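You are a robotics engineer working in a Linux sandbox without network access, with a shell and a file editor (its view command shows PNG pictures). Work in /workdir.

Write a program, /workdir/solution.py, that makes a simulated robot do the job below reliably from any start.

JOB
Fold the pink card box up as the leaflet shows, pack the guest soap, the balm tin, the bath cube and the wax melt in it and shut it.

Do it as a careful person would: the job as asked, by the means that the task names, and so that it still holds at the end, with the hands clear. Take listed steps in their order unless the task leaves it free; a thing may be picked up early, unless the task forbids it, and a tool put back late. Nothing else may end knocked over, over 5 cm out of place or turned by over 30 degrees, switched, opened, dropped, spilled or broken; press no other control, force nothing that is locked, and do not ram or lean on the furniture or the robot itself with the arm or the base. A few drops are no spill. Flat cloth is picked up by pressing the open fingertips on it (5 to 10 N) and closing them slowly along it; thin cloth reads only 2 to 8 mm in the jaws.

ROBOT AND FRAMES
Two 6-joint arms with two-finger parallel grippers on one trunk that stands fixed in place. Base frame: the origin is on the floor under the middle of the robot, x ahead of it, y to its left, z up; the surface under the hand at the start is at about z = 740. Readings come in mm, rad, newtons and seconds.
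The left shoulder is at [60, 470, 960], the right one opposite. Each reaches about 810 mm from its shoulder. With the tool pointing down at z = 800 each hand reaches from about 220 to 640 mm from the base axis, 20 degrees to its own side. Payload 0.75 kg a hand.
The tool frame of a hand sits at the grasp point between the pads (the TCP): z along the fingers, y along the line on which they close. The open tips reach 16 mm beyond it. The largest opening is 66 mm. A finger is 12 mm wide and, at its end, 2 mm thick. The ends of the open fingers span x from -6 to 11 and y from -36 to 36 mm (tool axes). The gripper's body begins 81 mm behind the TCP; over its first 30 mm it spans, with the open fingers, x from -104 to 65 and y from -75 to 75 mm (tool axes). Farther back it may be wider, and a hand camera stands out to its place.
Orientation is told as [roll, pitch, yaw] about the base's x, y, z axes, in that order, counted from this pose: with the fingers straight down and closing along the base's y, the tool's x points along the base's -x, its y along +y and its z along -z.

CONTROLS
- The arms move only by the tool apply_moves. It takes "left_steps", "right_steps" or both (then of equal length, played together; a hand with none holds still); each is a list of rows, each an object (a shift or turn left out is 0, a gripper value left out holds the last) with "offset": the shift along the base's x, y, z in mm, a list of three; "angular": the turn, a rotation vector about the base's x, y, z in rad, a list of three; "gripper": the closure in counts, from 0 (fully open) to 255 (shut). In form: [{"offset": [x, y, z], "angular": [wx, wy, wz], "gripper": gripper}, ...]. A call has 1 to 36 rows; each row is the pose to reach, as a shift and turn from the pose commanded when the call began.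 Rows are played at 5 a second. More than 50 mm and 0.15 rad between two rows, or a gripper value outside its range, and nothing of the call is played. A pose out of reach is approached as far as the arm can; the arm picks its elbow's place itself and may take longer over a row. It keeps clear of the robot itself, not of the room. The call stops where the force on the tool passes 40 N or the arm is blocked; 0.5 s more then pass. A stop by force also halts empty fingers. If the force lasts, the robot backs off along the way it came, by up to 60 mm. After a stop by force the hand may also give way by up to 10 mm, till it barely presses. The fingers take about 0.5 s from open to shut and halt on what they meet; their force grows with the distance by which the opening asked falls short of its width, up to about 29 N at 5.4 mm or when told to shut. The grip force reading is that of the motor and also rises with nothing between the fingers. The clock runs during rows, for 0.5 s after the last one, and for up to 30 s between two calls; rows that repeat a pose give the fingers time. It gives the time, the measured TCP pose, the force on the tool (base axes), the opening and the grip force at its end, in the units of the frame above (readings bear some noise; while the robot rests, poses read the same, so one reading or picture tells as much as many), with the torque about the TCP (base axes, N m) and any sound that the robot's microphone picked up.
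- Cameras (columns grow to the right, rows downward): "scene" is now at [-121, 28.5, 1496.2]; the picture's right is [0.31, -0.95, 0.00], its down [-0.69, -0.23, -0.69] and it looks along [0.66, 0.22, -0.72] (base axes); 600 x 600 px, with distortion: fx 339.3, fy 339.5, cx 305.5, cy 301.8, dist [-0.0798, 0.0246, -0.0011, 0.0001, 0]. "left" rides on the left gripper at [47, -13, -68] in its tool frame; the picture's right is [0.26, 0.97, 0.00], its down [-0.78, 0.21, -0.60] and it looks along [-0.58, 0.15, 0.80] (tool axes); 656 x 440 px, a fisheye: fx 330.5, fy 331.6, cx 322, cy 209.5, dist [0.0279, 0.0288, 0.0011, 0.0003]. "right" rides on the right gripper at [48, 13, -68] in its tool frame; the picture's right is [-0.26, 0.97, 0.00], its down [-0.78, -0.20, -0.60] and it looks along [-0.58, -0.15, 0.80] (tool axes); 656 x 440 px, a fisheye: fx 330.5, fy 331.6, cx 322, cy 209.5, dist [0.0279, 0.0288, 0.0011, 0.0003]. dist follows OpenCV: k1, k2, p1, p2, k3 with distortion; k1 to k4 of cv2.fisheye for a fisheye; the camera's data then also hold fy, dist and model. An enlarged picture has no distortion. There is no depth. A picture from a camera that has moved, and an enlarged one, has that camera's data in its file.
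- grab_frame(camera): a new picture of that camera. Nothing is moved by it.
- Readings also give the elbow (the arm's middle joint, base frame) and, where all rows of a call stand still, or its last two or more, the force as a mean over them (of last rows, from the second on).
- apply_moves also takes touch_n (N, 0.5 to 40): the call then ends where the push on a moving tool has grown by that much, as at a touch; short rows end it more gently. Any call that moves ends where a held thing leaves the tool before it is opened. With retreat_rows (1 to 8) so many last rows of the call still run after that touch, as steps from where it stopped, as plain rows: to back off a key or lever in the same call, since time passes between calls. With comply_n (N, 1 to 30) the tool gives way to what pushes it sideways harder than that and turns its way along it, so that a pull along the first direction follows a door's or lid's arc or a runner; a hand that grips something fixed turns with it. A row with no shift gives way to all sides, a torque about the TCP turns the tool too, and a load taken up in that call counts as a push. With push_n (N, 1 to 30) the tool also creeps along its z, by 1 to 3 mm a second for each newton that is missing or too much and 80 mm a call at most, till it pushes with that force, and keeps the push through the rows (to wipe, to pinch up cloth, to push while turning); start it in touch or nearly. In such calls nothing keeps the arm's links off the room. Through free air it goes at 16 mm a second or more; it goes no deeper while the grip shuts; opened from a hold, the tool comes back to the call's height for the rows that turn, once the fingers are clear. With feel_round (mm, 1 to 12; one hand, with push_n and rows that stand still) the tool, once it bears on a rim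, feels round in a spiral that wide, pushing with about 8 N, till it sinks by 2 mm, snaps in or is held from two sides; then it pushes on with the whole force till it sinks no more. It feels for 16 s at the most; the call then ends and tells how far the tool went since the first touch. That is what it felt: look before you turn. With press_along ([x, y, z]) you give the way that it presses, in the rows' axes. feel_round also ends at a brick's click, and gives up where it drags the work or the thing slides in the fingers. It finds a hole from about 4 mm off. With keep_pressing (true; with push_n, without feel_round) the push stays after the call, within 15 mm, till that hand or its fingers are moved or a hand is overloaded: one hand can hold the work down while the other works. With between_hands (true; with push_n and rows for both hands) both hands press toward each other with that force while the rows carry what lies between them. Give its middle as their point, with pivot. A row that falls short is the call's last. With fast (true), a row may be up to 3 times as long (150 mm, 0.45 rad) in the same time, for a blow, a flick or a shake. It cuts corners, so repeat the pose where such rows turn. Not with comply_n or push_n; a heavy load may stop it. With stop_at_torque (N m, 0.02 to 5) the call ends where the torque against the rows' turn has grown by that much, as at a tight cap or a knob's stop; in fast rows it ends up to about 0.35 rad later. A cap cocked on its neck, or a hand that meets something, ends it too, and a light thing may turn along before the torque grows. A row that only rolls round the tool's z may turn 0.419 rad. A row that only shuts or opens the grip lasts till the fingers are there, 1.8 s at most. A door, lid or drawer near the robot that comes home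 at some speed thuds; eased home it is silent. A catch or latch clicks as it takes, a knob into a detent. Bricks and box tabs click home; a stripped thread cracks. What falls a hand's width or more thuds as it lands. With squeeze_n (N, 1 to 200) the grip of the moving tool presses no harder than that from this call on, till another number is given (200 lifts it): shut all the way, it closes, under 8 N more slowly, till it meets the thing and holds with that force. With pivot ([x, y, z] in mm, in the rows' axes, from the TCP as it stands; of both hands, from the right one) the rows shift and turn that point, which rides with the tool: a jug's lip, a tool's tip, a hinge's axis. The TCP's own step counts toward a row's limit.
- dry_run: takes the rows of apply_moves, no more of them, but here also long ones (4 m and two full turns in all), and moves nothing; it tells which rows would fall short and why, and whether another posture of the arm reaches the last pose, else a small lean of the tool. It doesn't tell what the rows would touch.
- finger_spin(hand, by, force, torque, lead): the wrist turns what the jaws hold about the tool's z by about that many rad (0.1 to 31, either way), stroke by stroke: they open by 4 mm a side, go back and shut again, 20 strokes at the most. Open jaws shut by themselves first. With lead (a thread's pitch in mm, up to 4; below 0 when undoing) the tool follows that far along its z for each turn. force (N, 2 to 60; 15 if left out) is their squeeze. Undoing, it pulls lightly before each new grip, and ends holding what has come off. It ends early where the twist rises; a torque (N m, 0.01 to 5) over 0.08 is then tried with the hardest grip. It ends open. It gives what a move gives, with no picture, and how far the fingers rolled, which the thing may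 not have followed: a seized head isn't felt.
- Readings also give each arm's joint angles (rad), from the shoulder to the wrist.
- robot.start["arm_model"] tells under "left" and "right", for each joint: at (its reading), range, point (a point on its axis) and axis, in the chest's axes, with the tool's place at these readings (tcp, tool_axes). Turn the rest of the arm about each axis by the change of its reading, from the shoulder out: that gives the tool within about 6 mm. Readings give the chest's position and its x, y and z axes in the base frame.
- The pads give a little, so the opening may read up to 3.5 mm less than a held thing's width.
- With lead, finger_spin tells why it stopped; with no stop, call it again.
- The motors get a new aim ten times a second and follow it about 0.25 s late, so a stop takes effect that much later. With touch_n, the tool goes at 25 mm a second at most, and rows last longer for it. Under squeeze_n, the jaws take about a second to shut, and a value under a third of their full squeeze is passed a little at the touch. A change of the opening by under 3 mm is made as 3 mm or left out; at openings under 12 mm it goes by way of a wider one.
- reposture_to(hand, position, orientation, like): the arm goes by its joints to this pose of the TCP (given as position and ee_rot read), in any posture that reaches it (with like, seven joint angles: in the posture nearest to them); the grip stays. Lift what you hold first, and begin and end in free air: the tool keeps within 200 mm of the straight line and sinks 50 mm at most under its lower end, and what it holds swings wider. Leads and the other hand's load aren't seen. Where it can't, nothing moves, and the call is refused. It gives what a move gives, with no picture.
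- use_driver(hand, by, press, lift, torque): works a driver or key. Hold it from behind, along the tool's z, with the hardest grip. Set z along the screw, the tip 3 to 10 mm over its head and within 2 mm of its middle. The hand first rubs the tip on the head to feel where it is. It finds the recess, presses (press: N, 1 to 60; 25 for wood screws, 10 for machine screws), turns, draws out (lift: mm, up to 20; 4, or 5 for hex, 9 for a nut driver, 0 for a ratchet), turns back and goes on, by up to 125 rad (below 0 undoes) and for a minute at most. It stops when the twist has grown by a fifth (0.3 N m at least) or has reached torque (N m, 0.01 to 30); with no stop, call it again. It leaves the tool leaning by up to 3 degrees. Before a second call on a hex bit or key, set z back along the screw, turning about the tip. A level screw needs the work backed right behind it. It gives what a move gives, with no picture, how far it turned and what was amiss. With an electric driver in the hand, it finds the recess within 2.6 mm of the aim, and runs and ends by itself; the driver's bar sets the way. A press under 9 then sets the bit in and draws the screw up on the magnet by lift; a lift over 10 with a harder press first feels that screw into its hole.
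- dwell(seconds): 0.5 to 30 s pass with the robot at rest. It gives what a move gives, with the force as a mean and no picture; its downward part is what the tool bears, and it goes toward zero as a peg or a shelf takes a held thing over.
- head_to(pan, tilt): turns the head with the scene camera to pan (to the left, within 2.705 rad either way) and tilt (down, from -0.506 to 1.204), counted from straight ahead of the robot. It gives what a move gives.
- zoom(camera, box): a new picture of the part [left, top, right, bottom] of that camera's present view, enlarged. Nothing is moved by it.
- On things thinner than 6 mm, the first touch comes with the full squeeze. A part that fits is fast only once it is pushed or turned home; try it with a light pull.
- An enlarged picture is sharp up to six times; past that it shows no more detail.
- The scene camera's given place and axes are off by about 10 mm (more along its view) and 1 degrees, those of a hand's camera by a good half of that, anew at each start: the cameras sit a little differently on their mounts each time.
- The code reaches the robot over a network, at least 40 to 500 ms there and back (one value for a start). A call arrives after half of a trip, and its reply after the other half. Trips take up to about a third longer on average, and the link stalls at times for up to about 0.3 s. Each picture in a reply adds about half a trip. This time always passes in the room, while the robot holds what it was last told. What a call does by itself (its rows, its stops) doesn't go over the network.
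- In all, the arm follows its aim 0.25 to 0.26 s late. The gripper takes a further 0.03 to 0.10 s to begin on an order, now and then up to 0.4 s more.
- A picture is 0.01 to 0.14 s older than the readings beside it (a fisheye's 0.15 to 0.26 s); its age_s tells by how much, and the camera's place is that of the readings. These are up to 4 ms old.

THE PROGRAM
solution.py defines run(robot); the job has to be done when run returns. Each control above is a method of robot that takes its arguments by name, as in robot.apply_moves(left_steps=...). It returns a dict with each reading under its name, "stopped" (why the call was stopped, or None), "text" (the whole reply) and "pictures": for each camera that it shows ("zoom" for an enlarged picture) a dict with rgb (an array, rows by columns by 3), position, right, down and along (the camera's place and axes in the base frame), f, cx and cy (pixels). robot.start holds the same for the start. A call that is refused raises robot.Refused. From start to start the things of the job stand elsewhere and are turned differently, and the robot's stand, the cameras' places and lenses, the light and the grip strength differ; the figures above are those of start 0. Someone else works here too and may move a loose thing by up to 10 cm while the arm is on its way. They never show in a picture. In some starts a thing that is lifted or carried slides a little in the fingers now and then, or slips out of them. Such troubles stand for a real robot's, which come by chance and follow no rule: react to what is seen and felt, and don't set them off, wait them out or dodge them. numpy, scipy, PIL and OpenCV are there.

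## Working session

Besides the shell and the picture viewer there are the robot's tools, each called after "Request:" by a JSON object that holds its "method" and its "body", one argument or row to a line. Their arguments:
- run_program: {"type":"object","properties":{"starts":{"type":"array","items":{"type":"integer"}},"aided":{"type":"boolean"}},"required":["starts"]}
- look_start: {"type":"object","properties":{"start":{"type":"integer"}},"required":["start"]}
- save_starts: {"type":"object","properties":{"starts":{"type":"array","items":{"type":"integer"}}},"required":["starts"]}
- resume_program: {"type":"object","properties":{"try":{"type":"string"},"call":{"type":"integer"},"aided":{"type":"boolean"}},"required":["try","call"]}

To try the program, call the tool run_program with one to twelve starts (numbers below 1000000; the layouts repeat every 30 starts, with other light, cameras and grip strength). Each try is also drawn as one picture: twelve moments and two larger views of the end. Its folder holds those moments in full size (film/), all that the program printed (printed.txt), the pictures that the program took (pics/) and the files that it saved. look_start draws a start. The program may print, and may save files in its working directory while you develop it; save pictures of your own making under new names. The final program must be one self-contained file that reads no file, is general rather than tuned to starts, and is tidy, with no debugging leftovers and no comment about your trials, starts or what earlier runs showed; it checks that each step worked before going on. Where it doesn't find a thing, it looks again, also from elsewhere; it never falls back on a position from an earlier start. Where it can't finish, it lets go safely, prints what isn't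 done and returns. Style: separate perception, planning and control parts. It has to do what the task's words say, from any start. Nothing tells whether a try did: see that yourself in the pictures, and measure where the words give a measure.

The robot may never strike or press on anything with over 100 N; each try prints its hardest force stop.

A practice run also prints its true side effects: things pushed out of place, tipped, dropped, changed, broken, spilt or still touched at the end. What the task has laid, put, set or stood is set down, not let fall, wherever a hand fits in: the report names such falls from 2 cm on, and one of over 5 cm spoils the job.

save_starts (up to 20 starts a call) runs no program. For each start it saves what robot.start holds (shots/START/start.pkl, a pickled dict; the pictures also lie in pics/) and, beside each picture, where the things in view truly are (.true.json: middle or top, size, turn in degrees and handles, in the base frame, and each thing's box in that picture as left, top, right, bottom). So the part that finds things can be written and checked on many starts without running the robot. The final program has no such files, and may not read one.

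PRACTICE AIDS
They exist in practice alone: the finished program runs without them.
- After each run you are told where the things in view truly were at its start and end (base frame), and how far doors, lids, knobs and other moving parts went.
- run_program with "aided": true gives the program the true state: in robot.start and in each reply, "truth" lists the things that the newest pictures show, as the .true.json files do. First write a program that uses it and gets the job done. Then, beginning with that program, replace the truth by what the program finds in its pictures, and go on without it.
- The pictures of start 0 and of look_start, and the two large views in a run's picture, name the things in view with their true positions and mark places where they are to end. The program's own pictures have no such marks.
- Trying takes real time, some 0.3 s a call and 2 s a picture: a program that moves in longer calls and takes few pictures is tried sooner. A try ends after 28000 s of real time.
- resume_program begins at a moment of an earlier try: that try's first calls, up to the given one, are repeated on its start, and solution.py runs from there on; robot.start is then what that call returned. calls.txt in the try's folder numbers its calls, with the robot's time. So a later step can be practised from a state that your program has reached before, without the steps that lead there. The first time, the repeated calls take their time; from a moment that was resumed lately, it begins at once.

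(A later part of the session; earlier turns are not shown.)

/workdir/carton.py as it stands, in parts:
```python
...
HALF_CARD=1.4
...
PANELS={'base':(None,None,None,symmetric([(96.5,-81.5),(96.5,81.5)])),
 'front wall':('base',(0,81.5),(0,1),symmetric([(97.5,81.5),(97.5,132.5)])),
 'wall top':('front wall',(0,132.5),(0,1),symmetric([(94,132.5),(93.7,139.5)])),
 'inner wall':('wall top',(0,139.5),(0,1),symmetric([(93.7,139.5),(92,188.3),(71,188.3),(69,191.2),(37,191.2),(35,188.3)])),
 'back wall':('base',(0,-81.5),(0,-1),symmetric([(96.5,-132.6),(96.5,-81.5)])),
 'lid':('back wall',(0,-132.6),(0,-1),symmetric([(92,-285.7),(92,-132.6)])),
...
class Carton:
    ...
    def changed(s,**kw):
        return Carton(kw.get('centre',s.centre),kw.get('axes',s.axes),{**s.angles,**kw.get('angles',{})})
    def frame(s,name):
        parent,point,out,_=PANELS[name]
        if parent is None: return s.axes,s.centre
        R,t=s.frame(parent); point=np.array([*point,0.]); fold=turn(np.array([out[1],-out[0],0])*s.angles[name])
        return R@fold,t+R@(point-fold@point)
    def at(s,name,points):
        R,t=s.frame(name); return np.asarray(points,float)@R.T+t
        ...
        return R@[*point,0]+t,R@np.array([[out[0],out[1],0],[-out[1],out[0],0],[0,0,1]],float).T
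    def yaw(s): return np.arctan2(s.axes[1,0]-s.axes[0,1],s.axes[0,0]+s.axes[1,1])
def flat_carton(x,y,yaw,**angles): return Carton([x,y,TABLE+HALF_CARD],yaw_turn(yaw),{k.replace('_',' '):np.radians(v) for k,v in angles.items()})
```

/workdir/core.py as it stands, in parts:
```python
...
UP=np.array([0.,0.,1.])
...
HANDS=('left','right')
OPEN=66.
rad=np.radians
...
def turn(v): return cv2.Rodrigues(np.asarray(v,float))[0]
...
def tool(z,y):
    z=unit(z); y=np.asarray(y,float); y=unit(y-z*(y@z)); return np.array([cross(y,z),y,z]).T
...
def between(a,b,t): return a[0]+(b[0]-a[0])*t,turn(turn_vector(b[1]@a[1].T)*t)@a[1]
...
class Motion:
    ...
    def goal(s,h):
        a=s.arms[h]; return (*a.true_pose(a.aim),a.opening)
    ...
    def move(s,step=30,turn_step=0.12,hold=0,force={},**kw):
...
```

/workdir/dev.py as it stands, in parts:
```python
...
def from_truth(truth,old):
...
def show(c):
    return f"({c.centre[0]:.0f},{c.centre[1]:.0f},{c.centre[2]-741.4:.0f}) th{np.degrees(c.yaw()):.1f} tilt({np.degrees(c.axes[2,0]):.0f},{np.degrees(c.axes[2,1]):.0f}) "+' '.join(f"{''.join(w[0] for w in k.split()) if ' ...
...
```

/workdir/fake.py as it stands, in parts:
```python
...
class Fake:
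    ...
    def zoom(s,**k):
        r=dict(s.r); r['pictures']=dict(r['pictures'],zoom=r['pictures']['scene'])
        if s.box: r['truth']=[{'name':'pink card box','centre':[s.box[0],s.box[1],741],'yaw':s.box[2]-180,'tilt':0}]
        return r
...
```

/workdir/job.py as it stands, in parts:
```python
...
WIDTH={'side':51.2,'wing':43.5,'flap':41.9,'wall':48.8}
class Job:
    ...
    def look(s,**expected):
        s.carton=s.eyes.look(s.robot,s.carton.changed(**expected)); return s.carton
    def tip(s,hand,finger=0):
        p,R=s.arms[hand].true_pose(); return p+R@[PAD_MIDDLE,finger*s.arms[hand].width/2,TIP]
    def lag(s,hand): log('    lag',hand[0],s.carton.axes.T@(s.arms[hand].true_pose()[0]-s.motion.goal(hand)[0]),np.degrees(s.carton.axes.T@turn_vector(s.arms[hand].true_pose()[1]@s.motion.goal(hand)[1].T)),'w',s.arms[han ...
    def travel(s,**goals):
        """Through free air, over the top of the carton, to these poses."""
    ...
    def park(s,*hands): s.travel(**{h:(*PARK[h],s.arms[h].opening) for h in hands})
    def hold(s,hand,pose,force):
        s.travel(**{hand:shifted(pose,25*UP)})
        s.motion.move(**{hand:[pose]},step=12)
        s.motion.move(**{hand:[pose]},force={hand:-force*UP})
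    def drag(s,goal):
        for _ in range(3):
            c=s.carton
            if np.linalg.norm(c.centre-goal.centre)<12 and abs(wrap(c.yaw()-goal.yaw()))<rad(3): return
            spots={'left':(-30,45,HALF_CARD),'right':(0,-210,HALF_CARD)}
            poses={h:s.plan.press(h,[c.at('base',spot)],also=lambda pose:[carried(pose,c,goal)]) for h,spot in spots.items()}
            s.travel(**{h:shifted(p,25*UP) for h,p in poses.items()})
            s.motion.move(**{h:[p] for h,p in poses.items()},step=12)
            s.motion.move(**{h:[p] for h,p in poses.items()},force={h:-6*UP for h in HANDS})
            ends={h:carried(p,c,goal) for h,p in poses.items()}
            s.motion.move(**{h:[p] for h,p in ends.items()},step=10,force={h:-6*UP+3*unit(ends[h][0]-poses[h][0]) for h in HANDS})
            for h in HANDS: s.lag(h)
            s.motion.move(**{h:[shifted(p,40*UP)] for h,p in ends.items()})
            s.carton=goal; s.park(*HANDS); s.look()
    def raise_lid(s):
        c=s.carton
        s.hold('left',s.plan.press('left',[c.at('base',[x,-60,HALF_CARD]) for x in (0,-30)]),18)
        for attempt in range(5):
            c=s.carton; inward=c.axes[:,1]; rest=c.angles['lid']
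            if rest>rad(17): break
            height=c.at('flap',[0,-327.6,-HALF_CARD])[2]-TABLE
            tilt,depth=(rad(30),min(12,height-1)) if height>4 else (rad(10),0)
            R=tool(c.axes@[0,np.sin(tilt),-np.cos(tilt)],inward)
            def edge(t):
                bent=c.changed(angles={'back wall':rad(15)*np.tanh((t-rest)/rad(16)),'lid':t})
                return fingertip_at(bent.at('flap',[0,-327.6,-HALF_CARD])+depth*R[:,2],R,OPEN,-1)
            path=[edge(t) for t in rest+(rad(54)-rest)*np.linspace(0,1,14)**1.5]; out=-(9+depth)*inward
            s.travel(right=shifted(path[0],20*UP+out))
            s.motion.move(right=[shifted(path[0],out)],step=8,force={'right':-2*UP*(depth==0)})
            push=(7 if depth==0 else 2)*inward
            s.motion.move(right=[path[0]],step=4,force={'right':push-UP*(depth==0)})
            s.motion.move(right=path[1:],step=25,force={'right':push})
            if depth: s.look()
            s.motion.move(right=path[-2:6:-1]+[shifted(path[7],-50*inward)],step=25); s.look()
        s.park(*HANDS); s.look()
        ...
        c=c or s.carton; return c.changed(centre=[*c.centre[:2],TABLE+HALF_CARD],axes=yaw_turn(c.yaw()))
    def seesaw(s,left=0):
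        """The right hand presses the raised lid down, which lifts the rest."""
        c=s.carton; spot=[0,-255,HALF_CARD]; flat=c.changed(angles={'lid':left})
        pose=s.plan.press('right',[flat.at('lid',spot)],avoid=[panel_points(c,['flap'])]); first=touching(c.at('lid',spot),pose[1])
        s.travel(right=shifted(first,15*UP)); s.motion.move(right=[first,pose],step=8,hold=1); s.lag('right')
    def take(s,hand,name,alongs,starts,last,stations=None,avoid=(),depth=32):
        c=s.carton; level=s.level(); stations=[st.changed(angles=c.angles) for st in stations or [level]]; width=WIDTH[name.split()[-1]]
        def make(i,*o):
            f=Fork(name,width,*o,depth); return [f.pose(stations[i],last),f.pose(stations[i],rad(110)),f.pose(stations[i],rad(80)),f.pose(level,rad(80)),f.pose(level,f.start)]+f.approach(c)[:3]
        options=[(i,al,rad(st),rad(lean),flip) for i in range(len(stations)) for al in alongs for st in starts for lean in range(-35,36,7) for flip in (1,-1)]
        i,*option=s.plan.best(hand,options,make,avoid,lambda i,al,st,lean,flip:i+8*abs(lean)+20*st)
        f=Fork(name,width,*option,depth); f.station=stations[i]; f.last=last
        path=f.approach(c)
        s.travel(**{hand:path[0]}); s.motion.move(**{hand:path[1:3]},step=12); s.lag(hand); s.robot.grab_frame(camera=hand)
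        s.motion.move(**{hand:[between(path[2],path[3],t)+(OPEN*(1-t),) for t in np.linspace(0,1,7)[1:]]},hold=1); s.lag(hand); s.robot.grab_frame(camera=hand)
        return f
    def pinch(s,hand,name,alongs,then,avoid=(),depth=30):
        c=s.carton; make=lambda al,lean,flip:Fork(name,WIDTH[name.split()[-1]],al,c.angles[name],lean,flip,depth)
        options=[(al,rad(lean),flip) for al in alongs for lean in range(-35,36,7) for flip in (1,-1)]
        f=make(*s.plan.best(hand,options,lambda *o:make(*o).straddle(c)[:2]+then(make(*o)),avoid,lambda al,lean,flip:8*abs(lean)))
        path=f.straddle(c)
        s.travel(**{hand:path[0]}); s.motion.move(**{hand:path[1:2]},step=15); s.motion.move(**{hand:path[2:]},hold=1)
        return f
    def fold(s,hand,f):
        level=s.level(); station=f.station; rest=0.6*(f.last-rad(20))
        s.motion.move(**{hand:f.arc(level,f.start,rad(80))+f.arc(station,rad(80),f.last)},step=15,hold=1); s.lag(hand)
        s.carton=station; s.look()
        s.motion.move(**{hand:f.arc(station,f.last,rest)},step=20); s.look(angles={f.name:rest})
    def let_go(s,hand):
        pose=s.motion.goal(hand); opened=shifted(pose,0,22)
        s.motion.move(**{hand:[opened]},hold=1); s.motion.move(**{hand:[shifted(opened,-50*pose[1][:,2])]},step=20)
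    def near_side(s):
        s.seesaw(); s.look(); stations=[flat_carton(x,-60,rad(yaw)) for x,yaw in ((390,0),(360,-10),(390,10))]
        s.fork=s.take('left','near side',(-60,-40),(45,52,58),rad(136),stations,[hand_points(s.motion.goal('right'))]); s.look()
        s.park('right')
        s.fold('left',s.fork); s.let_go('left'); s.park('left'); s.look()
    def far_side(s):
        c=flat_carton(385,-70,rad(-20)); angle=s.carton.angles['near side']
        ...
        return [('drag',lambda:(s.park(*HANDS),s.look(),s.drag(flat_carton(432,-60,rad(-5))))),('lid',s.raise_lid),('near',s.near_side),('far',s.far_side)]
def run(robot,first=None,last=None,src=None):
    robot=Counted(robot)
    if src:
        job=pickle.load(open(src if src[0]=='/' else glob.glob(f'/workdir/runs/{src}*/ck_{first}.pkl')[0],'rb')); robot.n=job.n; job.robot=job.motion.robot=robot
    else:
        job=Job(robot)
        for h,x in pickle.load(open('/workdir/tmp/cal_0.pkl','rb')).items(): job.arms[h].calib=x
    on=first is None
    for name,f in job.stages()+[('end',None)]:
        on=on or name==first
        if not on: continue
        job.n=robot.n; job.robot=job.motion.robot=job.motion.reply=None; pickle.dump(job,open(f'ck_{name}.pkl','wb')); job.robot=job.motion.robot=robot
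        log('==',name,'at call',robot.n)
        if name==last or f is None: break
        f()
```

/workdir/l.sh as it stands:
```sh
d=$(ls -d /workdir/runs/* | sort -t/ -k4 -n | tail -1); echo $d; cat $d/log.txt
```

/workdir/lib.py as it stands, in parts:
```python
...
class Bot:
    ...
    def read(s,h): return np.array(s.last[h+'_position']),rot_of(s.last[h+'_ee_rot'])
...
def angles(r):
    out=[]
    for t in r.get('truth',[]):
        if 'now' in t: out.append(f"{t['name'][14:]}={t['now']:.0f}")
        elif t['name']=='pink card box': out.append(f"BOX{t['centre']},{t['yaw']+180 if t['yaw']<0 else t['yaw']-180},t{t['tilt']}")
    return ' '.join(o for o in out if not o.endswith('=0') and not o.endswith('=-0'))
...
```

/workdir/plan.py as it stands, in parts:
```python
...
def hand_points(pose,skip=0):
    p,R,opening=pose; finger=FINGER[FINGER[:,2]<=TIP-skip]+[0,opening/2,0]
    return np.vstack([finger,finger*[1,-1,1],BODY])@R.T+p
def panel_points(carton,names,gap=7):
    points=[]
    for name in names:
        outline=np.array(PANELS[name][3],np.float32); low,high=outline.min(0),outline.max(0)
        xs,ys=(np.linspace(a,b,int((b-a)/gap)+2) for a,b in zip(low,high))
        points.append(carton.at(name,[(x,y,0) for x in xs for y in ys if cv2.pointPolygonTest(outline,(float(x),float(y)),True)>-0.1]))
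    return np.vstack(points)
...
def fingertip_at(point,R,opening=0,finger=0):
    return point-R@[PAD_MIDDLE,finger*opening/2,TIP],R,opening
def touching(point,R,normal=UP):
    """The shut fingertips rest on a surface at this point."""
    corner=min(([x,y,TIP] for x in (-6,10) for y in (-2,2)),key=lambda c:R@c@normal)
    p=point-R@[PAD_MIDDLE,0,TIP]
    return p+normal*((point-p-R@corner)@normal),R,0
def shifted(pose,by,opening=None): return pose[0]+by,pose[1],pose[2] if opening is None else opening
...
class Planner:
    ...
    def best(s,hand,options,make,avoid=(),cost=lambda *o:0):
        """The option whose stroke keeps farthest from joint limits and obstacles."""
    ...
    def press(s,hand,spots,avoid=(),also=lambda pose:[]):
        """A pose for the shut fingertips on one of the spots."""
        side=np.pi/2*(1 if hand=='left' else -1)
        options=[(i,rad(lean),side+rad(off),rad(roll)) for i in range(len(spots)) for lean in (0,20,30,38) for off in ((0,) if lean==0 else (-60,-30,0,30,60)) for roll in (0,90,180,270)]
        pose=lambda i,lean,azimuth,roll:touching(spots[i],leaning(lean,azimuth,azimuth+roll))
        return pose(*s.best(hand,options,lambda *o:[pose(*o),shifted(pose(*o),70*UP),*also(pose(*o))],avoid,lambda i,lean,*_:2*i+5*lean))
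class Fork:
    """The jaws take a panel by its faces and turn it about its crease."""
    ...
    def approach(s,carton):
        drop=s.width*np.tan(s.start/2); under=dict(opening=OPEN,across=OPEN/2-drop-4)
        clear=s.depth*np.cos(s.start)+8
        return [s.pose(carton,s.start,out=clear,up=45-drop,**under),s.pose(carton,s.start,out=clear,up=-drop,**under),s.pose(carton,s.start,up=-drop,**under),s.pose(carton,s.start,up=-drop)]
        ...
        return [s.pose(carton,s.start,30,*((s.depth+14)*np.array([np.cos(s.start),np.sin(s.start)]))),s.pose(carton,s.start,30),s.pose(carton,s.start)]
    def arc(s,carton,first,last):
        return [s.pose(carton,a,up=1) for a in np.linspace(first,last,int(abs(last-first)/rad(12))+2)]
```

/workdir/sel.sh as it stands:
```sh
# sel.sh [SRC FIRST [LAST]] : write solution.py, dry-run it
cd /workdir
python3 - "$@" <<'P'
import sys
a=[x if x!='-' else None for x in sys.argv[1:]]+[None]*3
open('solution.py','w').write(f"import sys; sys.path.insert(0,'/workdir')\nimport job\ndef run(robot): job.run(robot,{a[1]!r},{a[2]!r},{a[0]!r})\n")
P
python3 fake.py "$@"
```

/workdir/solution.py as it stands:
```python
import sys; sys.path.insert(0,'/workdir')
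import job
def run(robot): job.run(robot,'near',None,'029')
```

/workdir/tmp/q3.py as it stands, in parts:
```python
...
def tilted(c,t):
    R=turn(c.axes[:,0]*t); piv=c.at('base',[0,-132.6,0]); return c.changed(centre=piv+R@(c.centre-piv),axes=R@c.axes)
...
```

View /workdir/tmp/a.png

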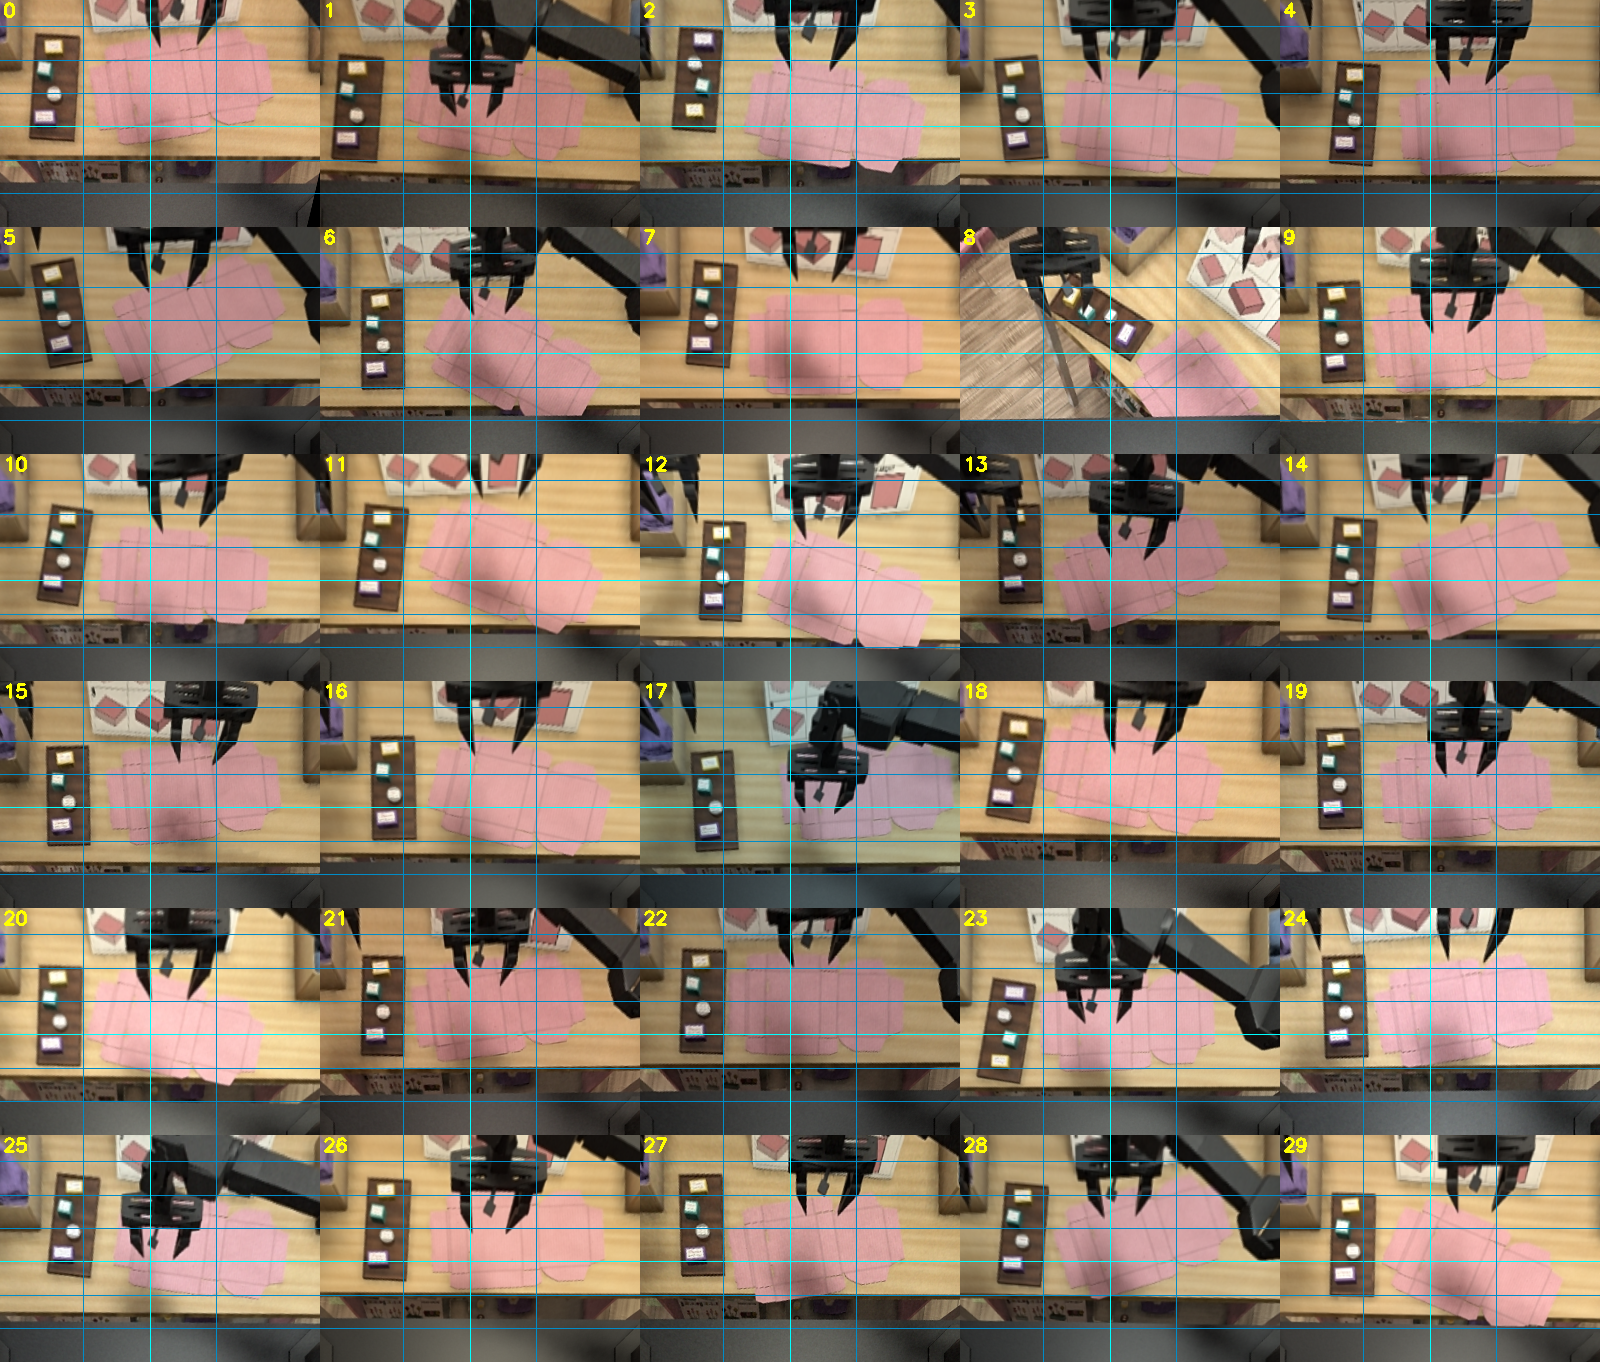

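```bash
cd /workdir; python3 - <<'P'
s=open('job.py').read()
a=s.index("    def seesaw(s"); b=s.index("def run(robot")
s=s[:a]+'''    def seesaw(s,left=0):
        """The right hand presses the raised lid down, which lifts the rest."""
        c=s.carton; spot=[0,-255,HALF_CARD]; flat=c.changed(angles={'lid':left})
        pose=s.plan.press('right',[flat.at('lid',spot)],avoid=[panel_points(c,['flap'])]); first=touching(c.at('lid',spot),pose[1])
        s.travel(right=shifted(first,15*UP)); s.motion.move(right=[first,pose],step=8,hold=1); s.lag('right')
        return lambda t:between(pose,shifted(first,10*UP),t)+(0,)
    def take(s,hand,name,alongs,starts,last,lower,also=lambda f:[],depth=32):
        c=s.carton; level=s.level(); width=WIDTH[name.split()[-1]]; other=OTHER[hand]
        def make(*o):
            f=Fork(name,width,*o,depth); return f.arc(level,last,f.start,25)+f.approach(c)[:3]+also(f)
        options=[(al,rad(st),rad(lean),flip) for al in alongs for st in starts for lean in range(-35,36,7) for flip in (1,-1)]
        option=s.plan.best(hand,options,make,[hand_points(s.motion.goal(other))],lambda al,st,lean,flip:8*abs(lean)+20*st)
        f=Fork(name,width,*option,depth); f.last=last
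        path=f.approach(c); end=f.pose(level,f.start,up=1)
        s.travel(**{hand:path[0]}); s.motion.move(**{hand:path[1:3]},step=12); s.lag(hand); s.look()
        T=np.linspace(0,1,9)[1:]
        s.motion.move(**{hand:[between(path[2],end,t)+(OPEN*(1-t),) for t in T],other:[lower(t) for t in T]},hold=1); s.lag(hand); s.look()
        return f
    def fold(s,hand,f):
        level=s.level(); rest=0.6*(f.last-rad(20))
        s.motion.move(**{hand:f.arc(level,f.start,f.last)},step=15,hold=1); s.lag(hand); s.look()
        s.motion.move(**{hand:f.arc(level,f.last,rest)},step=20); s.look(angles={f.name:rest}); f.rest=rest
    def let_go(s,hand):
        pose=s.motion.goal(hand); opened=shifted(pose,0,22)
        s.motion.move(**{hand:[opened]},hold=1); s.motion.move(**{hand:[shifted(opened,-45*pose[1][:,2])]},step=20)
    def far_side(s):
        lower=s.seesaw(); s.look(); level=s.level()
        s.fork=s.take('left','far side',(60,),(45,52,58),rad(138),lower,also=lambda f:[f.pose(level.tilted(rad(22)),rad(70))])
        s.park('right'); s.fold('left',s.fork)
    def near_side(s):
        level=s.level(); f=s.fork; lifted=lambda t:f.pose(level.tilted(rad(22)*t),f.rest,up=1)
        s.motion.move(left=[lifted(t) for t in (.33,.66,1)],step=20,hold=1); s.look()
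        g=s.take('right','near side',(25,45),(45,52,58),rad(138),lambda t:lifted(1-t))
        s.let_go('left'); s.park('left'); s.fold('right',g); s.fork=g
    def stages(s):
        return [('drag',lambda:(s.park(*HANDS),s.look(),s.drag(flat_carton(390,-30,rad(30))))),('lid',s.raise_lid),('far',s.far_side),('near',s.near_side)]
'''+s[b:]
s=s.replace("WIDTH={","OTHER={'left':'right','right':'left'}\nWIDTH={")
open('job.py','w').write(s)
s=open('plan.py').read()
s=s.replace("""    def arc(s,carton,first,last):
        return [s.pose(carton,a,up=1) for a in np.linspace(first,last,int(abs(last-first)/rad(12))+2)]""","""    def arc(s,carton,first,last,step=12):
        return [s.pose(carton,a,up=1) for a in np.linspace(first,last,int(abs(last-first)/rad(step))+2)]""")
open('plan.py','w').write(s)
s=open('carton.py').read()
s=s.replace("    def yaw(s):","""    def tilted(s,angle):
        \"\"\"With the front lifted and the lid's crease left on the table.\"\"\"
        R=turn(s.axes[:,0]*angle); pivot=s.at('base',[*PANELS['lid'][1],0])
        return s.changed(centre=pivot+R@(s.centre-pivot),axes=R@s.axes)
    def yaw(s):""")
open('carton.py','w').write(s)
P
sh sel.sh
```

```text
== drag at call 0
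  plan left [0.0, 0.35, 1.57, 0.0] margin 30
  plan right [0.0, 0.0, -1.57, 0.0] margin 30
== lid at call 11
  plan left [0.0, 0.52, 2.09, 1.57] margin 30
== far at call 53
  plan right [0.0, 0.0, -1.57, 0.0] margin 30
  plan left [60.0, 1.01, 0.49, -1.0] margin 11
== near at call 69
  plan right [45.0, 1.01, 0.49, 1.0] margin 6
  !! room right 0.05 [ 36.4  67.3  50.2  35.6 104.3 105.3]
  !! room right 0.05 [ 36.4  67.3  50.2  35.6 104.3 105.3]
== end at call 85
fake done
```

Request:
{"method": "run_program", "body": {
  "starts": [0],
  "aided": true
}}

```text
start 0: the program crashed; ended at 139 s after 75 calls; force stops 0; side effects: treat box lid is still touched; picture: runs/032_start0/film.png
truly, at the start (base frame, mm): pink card box middle [493.0, -20.0, 741.0], turned -171.0 degrees; guest soap middle [393.0, 302.0, 757.0], turned -89.0 degrees; pink card box inside top [493.0, -22.0, 743.0], turned -171.0 degrees; balm tin middle [460.0, 276.0, 755.0], turned -93.0 degrees; bath cube middle [528.0, 303.0, 758.0], turned -100.0 degrees; wax melt middle [594.0, 279.0, 755.0], turned -87.0 degrees; pink card box right side middle [372.0, -40.0, 741.0], turned to 0.0 degrees (shut 90.0, open 0.0); pink card box right front ear middle [355.0, 67.0, 741.0], turned to -0.0 degrees (shut 90.0, open 0.0); pink card box right back ear middle [390.0, -145.0, 741.0], turned to 0.0 degrees (shut 90.0, open 0.0); pink card box front wall middle [476.0, 86.0, 741.0], turned to -0.0 degrees (shut 90.0, open 0.0); pink card box back wall middle [510.0, -126.0, 741.0], turned to -0.0 degrees (shut 90.0, open 0.0); pink card box wall top middle [471.0, 114.0, 741.0], turned to -0.0 degrees (shut 90.0, open 0.0); treat tray middle [492.0, 281.0, 745.0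], turned -93.0 degrees; pink card box inner wall middle [467.0, 142.0, 741.0], turned to -0.0 degrees (shut 90.0, open 0.0); pink card box right lid wing middle [417.0, -248.0, 741.0], turned to 0.0 degrees (shut 90.0, open 0.0); pink card box lid middle [527.0, -227.0, 741.0], turned to 0.0 degrees (shut 90.0, open 0.0)
truly, at the end (base frame, mm): pink card box middle [418.0, -23.0, 762.0], turned -158.0 degrees; guest soap middle [393.0, 302.0, 757.0], turned -89.0 degrees; pink card box inside top [419.0, -25.0, 763.0], turned -158.0 degrees; balm tin middle [460.0, 276.0, 755.0], turned -93.0 degrees; bath cube middle [528.0, 303.0, 758.0], turned -100.0 degrees; wax melt middle [594.0, 279.0, 755.0], turned -87.0 degrees; pink card box lid middle [496.0, -215.0, 742.0], turned to 9.7 degrees (shut 90.0, open 0.0); pink card box lid flap middle [532.0, -306.0, 742.0], turned to 1.2 degrees (shut 90.0, open 0.0); pink card box left lid wing middle [601.0, -176.0, 742.0], turned to 1.3 degrees (shut 90.0, open 0.0); pink card box right lid wing middle [394.0, -260.0, 742.0], turned to 1.3 degrees (shut 90.0, open 0.0); pink card box back wall middle [458.0, -121.0, 746.0], turned to -1.4 degrees (shut 90.0, open 0.0); pink card box left back ear middle [571.0, -75.0, 747.0], turned to 0.2 degrees (shut 90.0, open 0.0); pink card box right back ear middle [344.0, -167.0, 747.0], turned to 0.1 degrees (shut 90.0, open 0.0); pink card box inner wall middle [357.0, 128.0, 786.0], turned to 0.0 degrees (shut 90.0, open 0.0); treat tray middle [492.0, 281.0, 745.0], turned -93.0 degrees; pink card box wall top middle [367.0, 102.0, 781.0], turned to 0.0 degrees (shut 90.0, open 0.0)
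truly, parts that move: pink card box right side turns from 90 (shut) to 0 (open) degrees: 0 at the start, 0 to 0.1 on the way, 0.1 at the end; pink card box right front ear turns from 90 (shut) to 0 (open) degrees: -0 at the start, -0 to -0 on the way, 0 at the end; pink card box right back ear turns from 90 (shut) to 0 (open) degrees: 0 at the start, 0 to 0.1 on the way, 0.1 at the end; pink card box front wall turns from 90 (shut) to 0 (open) degrees: -0 at the start, -0 to 0.3 on the way, 0.1 at the end; pink card box back wall turns from 90 (shut) to 0 (open) degrees: -0 at the start, -1.4 to 14.3 on the way, -1.4 at the end; pink card box wall top turns from 90 (shut) to 0 (open) degrees: -0 at the start, -0 to -0 on the way, 0 at the end; pink card box inner wall turns from 90 (shut) to 0 (open) degrees: -0 at the start, -0 to -0 on the way, 0 at the end; pink card box right lid wing turns from 90 (shut) to 0 (open) degrees: 0 at the start, 0 to 1.3 on the way, 1.3 at the end
Traceback (most recent call last):
  File "solution.py", line 3, in run
    def run(robot): job.run(robot,None,None,None)
                    ~~~~~~~^^^^^^^^^^^^^^^^^^^^^^
  File "/workdir/job.py", line 115, in run
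    f()
    ~^^
  File "/workdir/job.py", line 92, in far_side
    s.fork=s.take('left','far side',(60,),(45,52,58),rad(138),lower,also=lambda f:[f.pose(level.tilted(rad(22)),rad(70))])
           ~~~~~~^^^^^^^^^^^^^^^^^^^^^^^^^^^^^^^^^^^^^^^^^^^^^^^^^^^^^^^^^^^^^^^^^^^^^^^^^^^^^^^^^^^^^^^^^^^^^^^^^^^^^^^^^
  File "/workdir/job.py", line 79, in take
    s.travel(**{hand:path[0]}); s.motion.move(**{hand:path[1:3]},step=12); s.lag(hand); s.look()
    ~~~~~~~~^^^^^^^^^^^^^^^^^^
  File "/workdir/job.py", line 20, in travel
    s.motion.go(**{h:raised(g) for h,g in goals.items()})
    ~~~~~~~~~~~^^^^^^^^^^^^^^^^^^^^^^^^^^^^^^^^^^^^^^^^^^
  File "/workdir/core.py", line 110, in go
    ends={h:s.joints(h,g) for h,g in goals.items()}
            ~~~~~~~~^^^^^
  File "/workdir/core.py", line 106, in joints
    if room<0: raise Unreachable(h)
               ^^^^^^^^^^^^^^^^^^^^
core.Unreachable: left
```

```bash
cd /workdir; sh l.sh
```

```text
/workdir/runs/032_start0
== drag at call 0
    2 (493,-20,0) th9.2 tilt(0,0) 
  plan left [0.0, 0.35, 1.57, 0.0] margin 30
  plan right [0.0, 0.0, -1.57, 0.0] margin 30
    lag l [ 8.8  5.5 -0.7] [ 0.2 -0.   1. ] w 0.0
    lag r [ 2.  -5.5 -0.7] [ 0.1 -0.1 -1.1] w 0.0
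    11 (442,-19,0) th16.7 tilt(0,0) 
  plan left [0.0, 0.0, 1.57, 0.0] margin 29
  plan right [0.0, 0.0, -1.57, 0.0] margin 30
    lag l [13.8  4.6  0.4] [ 0.  -0.1  1.3] w 0.0
    lag r [ 0.2 -5.6 -0.8] [ 0.3 -0.2 -0.9] w 0.0
    20 (425,-21,0) th20.1 tilt(0,0) 
  plan left [0.0, 0.0, 1.57, 0.0] margin 30
  plan right [0.0, 0.0, -1.57, 0.0] margin 30
    lag l [14.1  4.2  0.5] [ 0.1 -0.2  1.4] w 0.0
    lag r [ 0.1 -3.4 -0.9] [ 0.4  0.1 -0.7] w 0.0
    29 (418,-22,0) th22.3 tilt(0,0) 
== lid at call 29
  plan left [0.0, 0.66, 2.09, 3.14] margin 30
    40 (418,-22,0) th22.2 tilt(0,0) lid=-1
    47 (418,-22,0) th22.2 tilt(0,0) lid=-1 nw=1
    54 (418,-23,0) th22.2 tilt(0,0) nw=1
    61 (418,-23,0) th22.2 tilt(0,0) nw=1
    68 (418,-23,0) th22.3 tilt(0,0) lid=14 flap=1 nw=1
    71 (417,-21,0) th22.2 tilt(0,0) lid=15 flap=1 nw=1
== far at call 71
  plan right [0.0, 0.0, -1.57, 1.57] margin -1
    lag r [ 1.1 -0.1 -0.4] [0.2 0.2 0. ] w 0.0
    75 (418,-23,20) th22.1 tilt(-0,8) bw=-1 lid=10 flap=1 fw=1 nw=1
  plan left [60.0, 0.79, 0.49, -1.0] margin -37
  !! room left -0.25 [ 25.   75.3  11.2  47.9 101.3 -26.2]
```

```bash
cd /workdir; python3 - <<'P'
s=open('job.py').read()
s=s.replace("spots={'left':(-30,45,HALF_CARD),'right':(0,-210,HALF_CARD)}","spots={'left':(60,160,HALF_CARD),'right':(0,-305,HALF_CARD)}")
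s=s.replace("force={h:-6*UP for h in HANDS})","force={h:-4*UP for h in HANDS})").replace("force={h:-6*UP+3*unit","force={h:-4*UP+2.5*unit")
s=s.replace("""            s.motion.move(right=[shifted(path[0],out)],step=8,force={'right':-2*UP*(depth==0)})
""","""            s.motion.move(right=[shifted(path[0],out)],step=8,force={'right':-2*UP*(depth==0)}); s.lag('right')
""").replace("""force={'right':push-UP*(depth==0)})
            s.motion.move(right=path[1:],step=25,force={'right':push})
            if depth: s.look()
""","""force={'right':push-UP*(depth==0)}); s.lag('right')
            s.motion.move(right=path[1:4],step=25,force={'right':push}); s.lag('right'); s.look()
            s.motion.move(right=path[4:],step=25,force={'right':push}); s.lag('right'); s.look()
""")
s=s.replace("s.drag(flat_carton(390,-30,rad(30)))","s.drag(flat_carton(390,-30,rad(30)))")
open('job.py','w').write(s)
P
sh sel.sh - - far
```

```text
== drag at call 0
  plan left [0.0, 0.0, 1.57, 1.57] margin 30
  plan right [0.0, 0.0, -1.57, 0.0] margin 30
== lid at call 12
  plan left [0.0, 0.52, 2.09, 1.57] margin 30
== far at call 69
fake done
```

Request:
{"method": "run_program", "body": {
  "starts": [0],
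  "aided": true
}}

```text
start 0: the program ran to its end; ended at 140 s after 77 calls; force stops 0; side effects: none; picture: runs/033_start0/film.png
truly, at the start (base frame, mm): pink card box middle [493.0, -20.0, 741.0], turned -171.0 degrees; guest soap middle [393.0, 302.0, 757.0], turned -89.0 degrees; pink card box inside top [493.0, -22.0, 743.0], turned -171.0 degrees; balm tin middle [460.0, 276.0, 755.0], turned -93.0 degrees; bath cube middle [528.0, 303.0, 758.0], turned -100.0 degrees; wax melt middle [594.0, 279.0, 755.0], turned -87.0 degrees; pink card box right side middle [372.0, -40.0, 741.0], turned to 0.0 degrees (shut 90.0, open 0.0); pink card box right front ear middle [355.0, 67.0, 741.0], turned to -0.0 degrees (shut 90.0, open 0.0); pink card box right back ear middle [390.0, -145.0, 741.0], turned to 0.0 degrees (shut 90.0, open 0.0); pink card box front wall middle [476.0, 86.0, 741.0], turned to -0.0 degrees (shut 90.0, open 0.0); pink card box back wall middle [510.0, -126.0, 741.0], turned to -0.0 degrees (shut 90.0, open 0.0); pink card box wall top middle [471.0, 114.0, 741.0], turned to -0.0 degrees (shut 90.0, open 0.0); treat tray middle [492.0, 281.0, 745.0], turned -93.0 degrees; pink card box inner wall middle [467.0, 142.0, 741.0], turned to -0.0 degrees (shut 90.0, open 0.0); pink card box right lid wing middle [417.0, -248.0, 741.0], turned to 0.0 degrees (shut 90.0, open 0.0); pink card box lid middle [527.0, -227.0, 741.0], turned to 0.0 degrees (shut 90.0, open 0.0)
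truly, at the end (base frame, mm): pink card box middle [394.0, -25.0, 741.0], turned -151.0 degrees; guest soap middle [393.0, 302.0, 757.0], turned -89.0 degrees; pink card box inside top [395.0, -26.0, 743.0], turned -151.0 degrees; balm tin middle [460.0, 276.0, 755.0], turned -93.0 degrees; bath cube middle [528.0, 303.0, 758.0], turned -100.0 degrees; wax melt middle [594.0, 279.0, 755.0], turned -87.0 degrees; treat tray middle [492.0, 281.0, 745.0], turned -93.0 degrees; pink card box right lid wing middle [397.0, -260.0, 771.0], turned to 0.0 degrees (shut 90.0, open 0.0); pink card box inner wall middle [314.0, 119.0, 742.0], turned to 0.0 degrees (shut 90.0, open 0.0); pink card box lid flap middle [537.0, -282.0, 805.0], turned to 1.2 degrees (shut 90.0, open 0.0); pink card box left front ear middle [449.0, 129.0, 742.0], turned to 0.0 degrees (shut 90.0, open 0.0); pink card box wall top middle [328.0, 95.0, 742.0], turned to -0.0 degrees (shut 90.0, open 0.0); pink card box front wall middle [342.0, 69.0, 742.0], turned to 0.1 degrees (shut 90.0, open 0.0); pink card box right back ear middle [339.0, -177.0, 742.0], turned to 0.1 degrees (shut 90.0, open 0.0); pink card box lid middle [493.0, -203.0, 769.0], turned to 21.3 degrees (shut 90.0, open 0.0); pink card box right front ear middle [235.0, 10.0, 742.0], turned to 0.0 degrees (shut 90.0, open 0.0)
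truly, parts that move: pink card box right side turns from 90 (shut) to 0 (open) degrees: 0 at the start, 0 to 0.1 on the way, 0.1 at the end; pink card box right front ear turns from 90 (shut) to 0 (open) degrees: -0 at the start, -0 to -0 on the way, 0 at the end; pink card box right back ear turns from 90 (shut) to 0 (open) degrees: 0 at the start, 0 to 0.1 on the way, 0.1 at the end; pink card box front wall turns from 90 (shut) to 0 (open) degrees: -0 at the start, -0 to 0.1 on the way, 0.1 at the end; pink card box back wall turns from 90 (shut) to 0 (open) degrees: -0 at the start, -0 to 14.3 on the way, -0 at the end; pink card box wall top turns from 90 (shut) to 0 (open) degrees: -0 at the start, -0.1 to -0 on the way, -0 at the end; pink card box inner wall turns from 90 (shut) to 0 (open) degrees: -0 at the start, -0 to 0.1 on the way, 0 at the end; pink card box right lid wing turns from 90 (shut) to 0 (open) degrees: 0 at the start, 0 to 0 on the way, 0 at the end
```

```bash
cd /workdir; sh l.sh
```

```text
/workdir/runs/033_start0
== drag at call 0
    2 (493,-20,0) th9.2 tilt(0,0) 
  plan left [0.0, 0.0, 1.57, 1.57] margin 30
  plan right [0.0, 0.0, -1.57, 0.0] margin 30
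    lag l [4.1 3.2 0.5] [0.1 0.3 0.5] w 0.0
    lag r [ 0.3 -1.  -0.9] [ 0.2  0.1 -0.6] w 0.0
    12 (421,-19,0) th23.9 tilt(0,0) 
  plan left [0.0, 0.0, 1.57, 0.0] margin 30
  plan right [0.0, 0.0, -1.57, 0.0] margin 30
    lag l [4.5 1.8 0.4] [0.1 0.1 0.7] w 0.0
    lag r [-1.2 -0.4 -0.6] [ 0.1  0.1 -0.6] w 0.0
    21 (404,-24,0) th26.9 tilt(0,0) 
  plan left [0.0, 0.0, 1.57, 0.0] margin 30
  plan right [0.0, 0.0, -1.57, 0.0] margin 30
    lag l [2.6 2.3 0.4] [-0.1 -0.   0.3] w 0.0
    lag r [-0.3  0.5 -0.8] [ 0.1  0.1 -0.6] w 0.0
    30 (395,-26,0) th28.9 tilt(0,0) 
== lid at call 30
  plan left [0.0, 0.52, 2.09, 1.57] margin 30
    lag r [-2.   1.5 -0.7] [0.  0.4 0.1] w 65.6
    lag r [-0.7  0.  -0.3] [ 0.5  0.3 -0.6] w 66.0
    lag r [-2.1 -0.5 -3.1] [ 0.8  0.8 -0.8] w 66.0
    40 (395,-26,0) th28.9 tilt(0,0) 
    lag r [-1.9 12.2 -2.8] [1.3 0.3 0.8] w 65.6
    42 (395,-26,0) th28.9 tilt(0,0) 
    44 (395,-26,0) th28.9 tilt(0,0) 
    lag r [-1.9  1.1 -0.5] [0.2 0.4 0.2] w 65.6
    lag r [ 0.3  0.3 -0.2] [ 0.6  0.3 -0.4] w 66.0
    lag r [-0.4 -0.1 -2. ] [ 0.7  0.4 -0.7] w 66.0
    50 (395,-26,0) th28.8 tilt(0,0) bw=5 lid=6
    lag r [-1.5 15.4  0.8] [1.3 0.4 0.7] w 65.6
    52 (395,-26,0) th28.9 tilt(0,0) 
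    54 (395,-27,0) th28.9 tilt(0,0) 
    lag r [-1.6  0.1  0.6] [ 0.   0.2 -0.1] w 65.6
    lag r [-0.5  0.4  1. ] [ 0.5 -0.1 -0.5] w 66.0
    lag r [-1.6 -0.  -3.6] [ 0.7  0.6 -0.8] w 66.0
    60 (395,-26,0) th28.9 tilt(0,0) bw=5 lid=5
    lag r [-1.4 10.4  0. ] [1.  0.3 0.3] w 66.0
    62 (396,-27,0) th28.9 tilt(0,0) bw=14 lid=57 flap=3
    64 (395,-27,0) th28.9 tilt(0,0) lid=15 flap=1
    lag r [ 0.  -1.2  0.9] [-0.2  0.  -0. ] w 65.6
    lag r [-0.7  3.  -3.7] [0.4 0.5 0.1] w 65.6
    lag r [-0.8  1.8 -4.2] [ 0.3  0.2 -0. ] w 65.6
    70 (396,-27,0) th28.8 tilt(0,0) lid=24 flap=1
    lag r [-0.5 -1.2 -2.8] [ 0.1  0.5 -0.1] w 66.0
    72 (396,-27,0) th28.8 tilt(0,0) bw=12 lid=57 flap=1
    74 (396,-27,0) th28.9 tilt(0,0) lid=22 flap=1
    77 (394,-25,0) th28.9 tilt(0,0) lid=21 flap=1
== far at call 77
```

```bash
cd /workdir; cat > ex1.py <<'E'
from job import *
import job
def trial(s):
    c=s.carton
    s.hold('left',s.plan.press('left',[c.at('base',[x,-60,HALF_CARD]) for x in (0,-30)]),20)
    for tilt,force,n,down in [(10,7,7,2),(10,11,7,2),(10,11,3,2),(10,11,3,5),(3,11,3,4),(20,11,3,4),(30,11,3,4),(20,14,3,4),(10,14,3,4),(20,8,3,4)]*2:
        c=s.carton; inward=c.axes[:,1]; R=tool(c.axes@[0,np.sin(rad(tilt)),-np.cos(rad(tilt))],inward)
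        def edge(t):
            bent=c.changed(angles={'back wall':rad(15)*np.tanh(t/rad(16)),'lid':t})
            return fingertip_at(bent.at('flap',[0,-327.6,-HALF_CARD])+2*np.sin(rad(tilt))*UP,R,OPEN,-1)
        path=[edge(t) for t in rad(12)*np.linspace(0,1,n+1)**1.3]; out=-9*inward
        s.travel(right=shifted(path[0],20*UP+out))
        s.motion.move(right=[shifted(path[0],out)],step=8,force={'right':-down*UP})
        s.motion.move(right=[path[0]],step=4,force={'right':force*inward-down*UP}); z0=s.tip('right',-1)[2]-TABLE
        s.motion.move(right=path[1:],step=48,force={'right':force*inward})
        d=from_truth(s.robot.zoom(camera='scene',box=[300,250,550,500])['truth'],c); R1,t1=d.frame('flap')
        log('T',tilt,force,n,down,'z0 %.1f'%z0,show(d),'tip in flap',R1.T@(s.tip('right',-1)-t1)-[0,-327.6,0])
        s.motion.move(right=[shifted(path[-1],-30*inward)]); s.carton=from_truth(s.robot.zoom(camera='scene',box=[300,250,550,500])['truth'],c)
        if s.carton.angles['lid']>rad(1): log('rest',show(s.carton)); break
job.Job.stages=lambda s:[('lid',lambda:trial(s))]
E
cat > solution.py <<'E'
import sys; sys.path.insert(0,'/workdir')
import job,ex1
def run(robot): job.run(robot,'lid',None,'033')
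E
```

```text
(no output)
```

Request:
{"method": "resume_program", "body": {
  "try": "033_start0",
  "call": 30,
  "aided": true
}}

```text
start 0: the program ran to its end; ended at 251 s after 164 calls; force stops 0; side effects: treat box is still touched; picture: runs/034_start0/film.png
truly, at the start (base frame, mm): pink card box middle [493.0, -20.0, 741.0], turned -171.0 degrees; guest soap middle [393.0, 302.0, 757.0], turned -89.0 degrees; pink card box inside top [493.0, -22.0, 743.0], turned -171.0 degrees; balm tin middle [460.0, 276.0, 755.0], turned -93.0 degrees; bath cube middle [528.0, 303.0, 758.0], turned -100.0 degrees; wax melt middle [594.0, 279.0, 755.0], turned -87.0 degrees; pink card box right side middle [372.0, -40.0, 741.0], turned to 0.0 degrees (shut 90.0, open 0.0); pink card box right front ear middle [355.0, 67.0, 741.0], turned to -0.0 degrees (shut 90.0, open 0.0); pink card box right back ear middle [390.0, -145.0, 741.0], turned to 0.0 degrees (shut 90.0, open 0.0); pink card box front wall middle [476.0, 86.0, 741.0], turned to -0.0 degrees (shut 90.0, open 0.0); pink card box back wall middle [510.0, -126.0, 741.0], turned to -0.0 degrees (shut 90.0, open 0.0); pink card box wall top middle [471.0, 114.0, 741.0], turned to -0.0 degrees (shut 90.0, open 0.0); treat tray middle [492.0, 281.0, 745.0], turned -93.0 degrees; pink card box inner wall middle [467.0, 142.0, 741.0], turned to -0.0 degrees (shut 90.0, open 0.0); pink card box right lid wing middle [417.0, -248.0, 741.0], turned to 0.0 degrees (shut 90.0, open 0.0); pink card box lid middle [527.0, -227.0, 741.0], turned to 0.0 degrees (shut 90.0, open 0.0)
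truly, at the end (base frame, mm): pink card box middle [396.0, -27.0, 741.0], turned -151.0 degrees; guest soap middle [393.0, 302.0, 757.0], turned -89.0 degrees; pink card box inside top [397.0, -29.0, 743.0], turned -151.0 degrees; balm tin middle [460.0, 276.0, 755.0], turned -93.0 degrees; bath cube middle [528.0, 303.0, 758.0], turned -100.0 degrees; wax melt middle [594.0, 279.0, 755.0], turned -87.0 degrees; pink card box back wall middle [448.0, -121.0, 741.0], turned to 0.1 degrees (shut 90.0, open 0.0); pink card box lid flap middle [544.0, -296.0, 742.0], turned to 0.9 degrees (shut 90.0, open 0.0); pink card box right back ear middle [341.0, -180.0, 742.0], turned to 0.1 degrees (shut 90.0, open 0.0); pink card box right side middle [289.0, -86.0, 742.0], turned to 0.1 degrees (shut 90.0, open 0.0); pink card box left back ear middle [555.0, -62.0, 742.0], turned to 0.1 degrees (shut 90.0, open 0.0); pink card box left side middle [503.0, 32.0, 742.0], turned to 0.1 degrees (shut 90.0, open 0.0); pink card box lid middle [497.0, -211.0, 742.0], turned to -0.1 degrees (shut 90.0, open 0.0); pink card box front wall middle [344.0, 67.0, 742.0], turned to 0.0 degrees (shut 90.0, open 0.0); pink card box left lid wing middle [597.0, -160.0, 742.0], turned to 0.2 degrees (shut 90.0, open 0.0); pink card box wall top middle [331.0, 92.0, 742.0], turned to -0.1 degrees (shut 90.0, open 0.0)
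truly, parts that move: pink card box right side turns from 90 (shut) to 0 (open) degrees: 0 at the start, 0 to 0.1 on the way, 0.1 at the end; pink card box right front ear turns from 90 (shut) to 0 (open) degrees: -0 at the start, -0 to -0 on the way, 0 at the end; pink card box right back ear turns from 90 (shut) to 0 (open) degrees: 0 at the start, 0 to 0.1 on the way, 0.1 at the end; pink card box front wall turns from 90 (shut) to 0 (open) degrees: -0 at the start, -0 to -0 on the way, 0 at the end; pink card box back wall turns from 90 (shut) to 0 (open) degrees: -0 at the start, -0 to 10.4 on the way, 0.1 at the end; pink card box wall top turns from 90 (shut) to 0 (open) degrees: -0 at the start, -0.1 to -0 on the way, -0.1 at the end; pink card box inner wall turns from 90 (shut) to 0 (open) degrees: -0 at the start, -0 to 0.1 on the way, 0.1 at the end; pink card box right lid wing turns from 90 (shut) to 0 (open) degrees: 0 at the start, 0 to 0.2 on the way, 0.2 at the end
```

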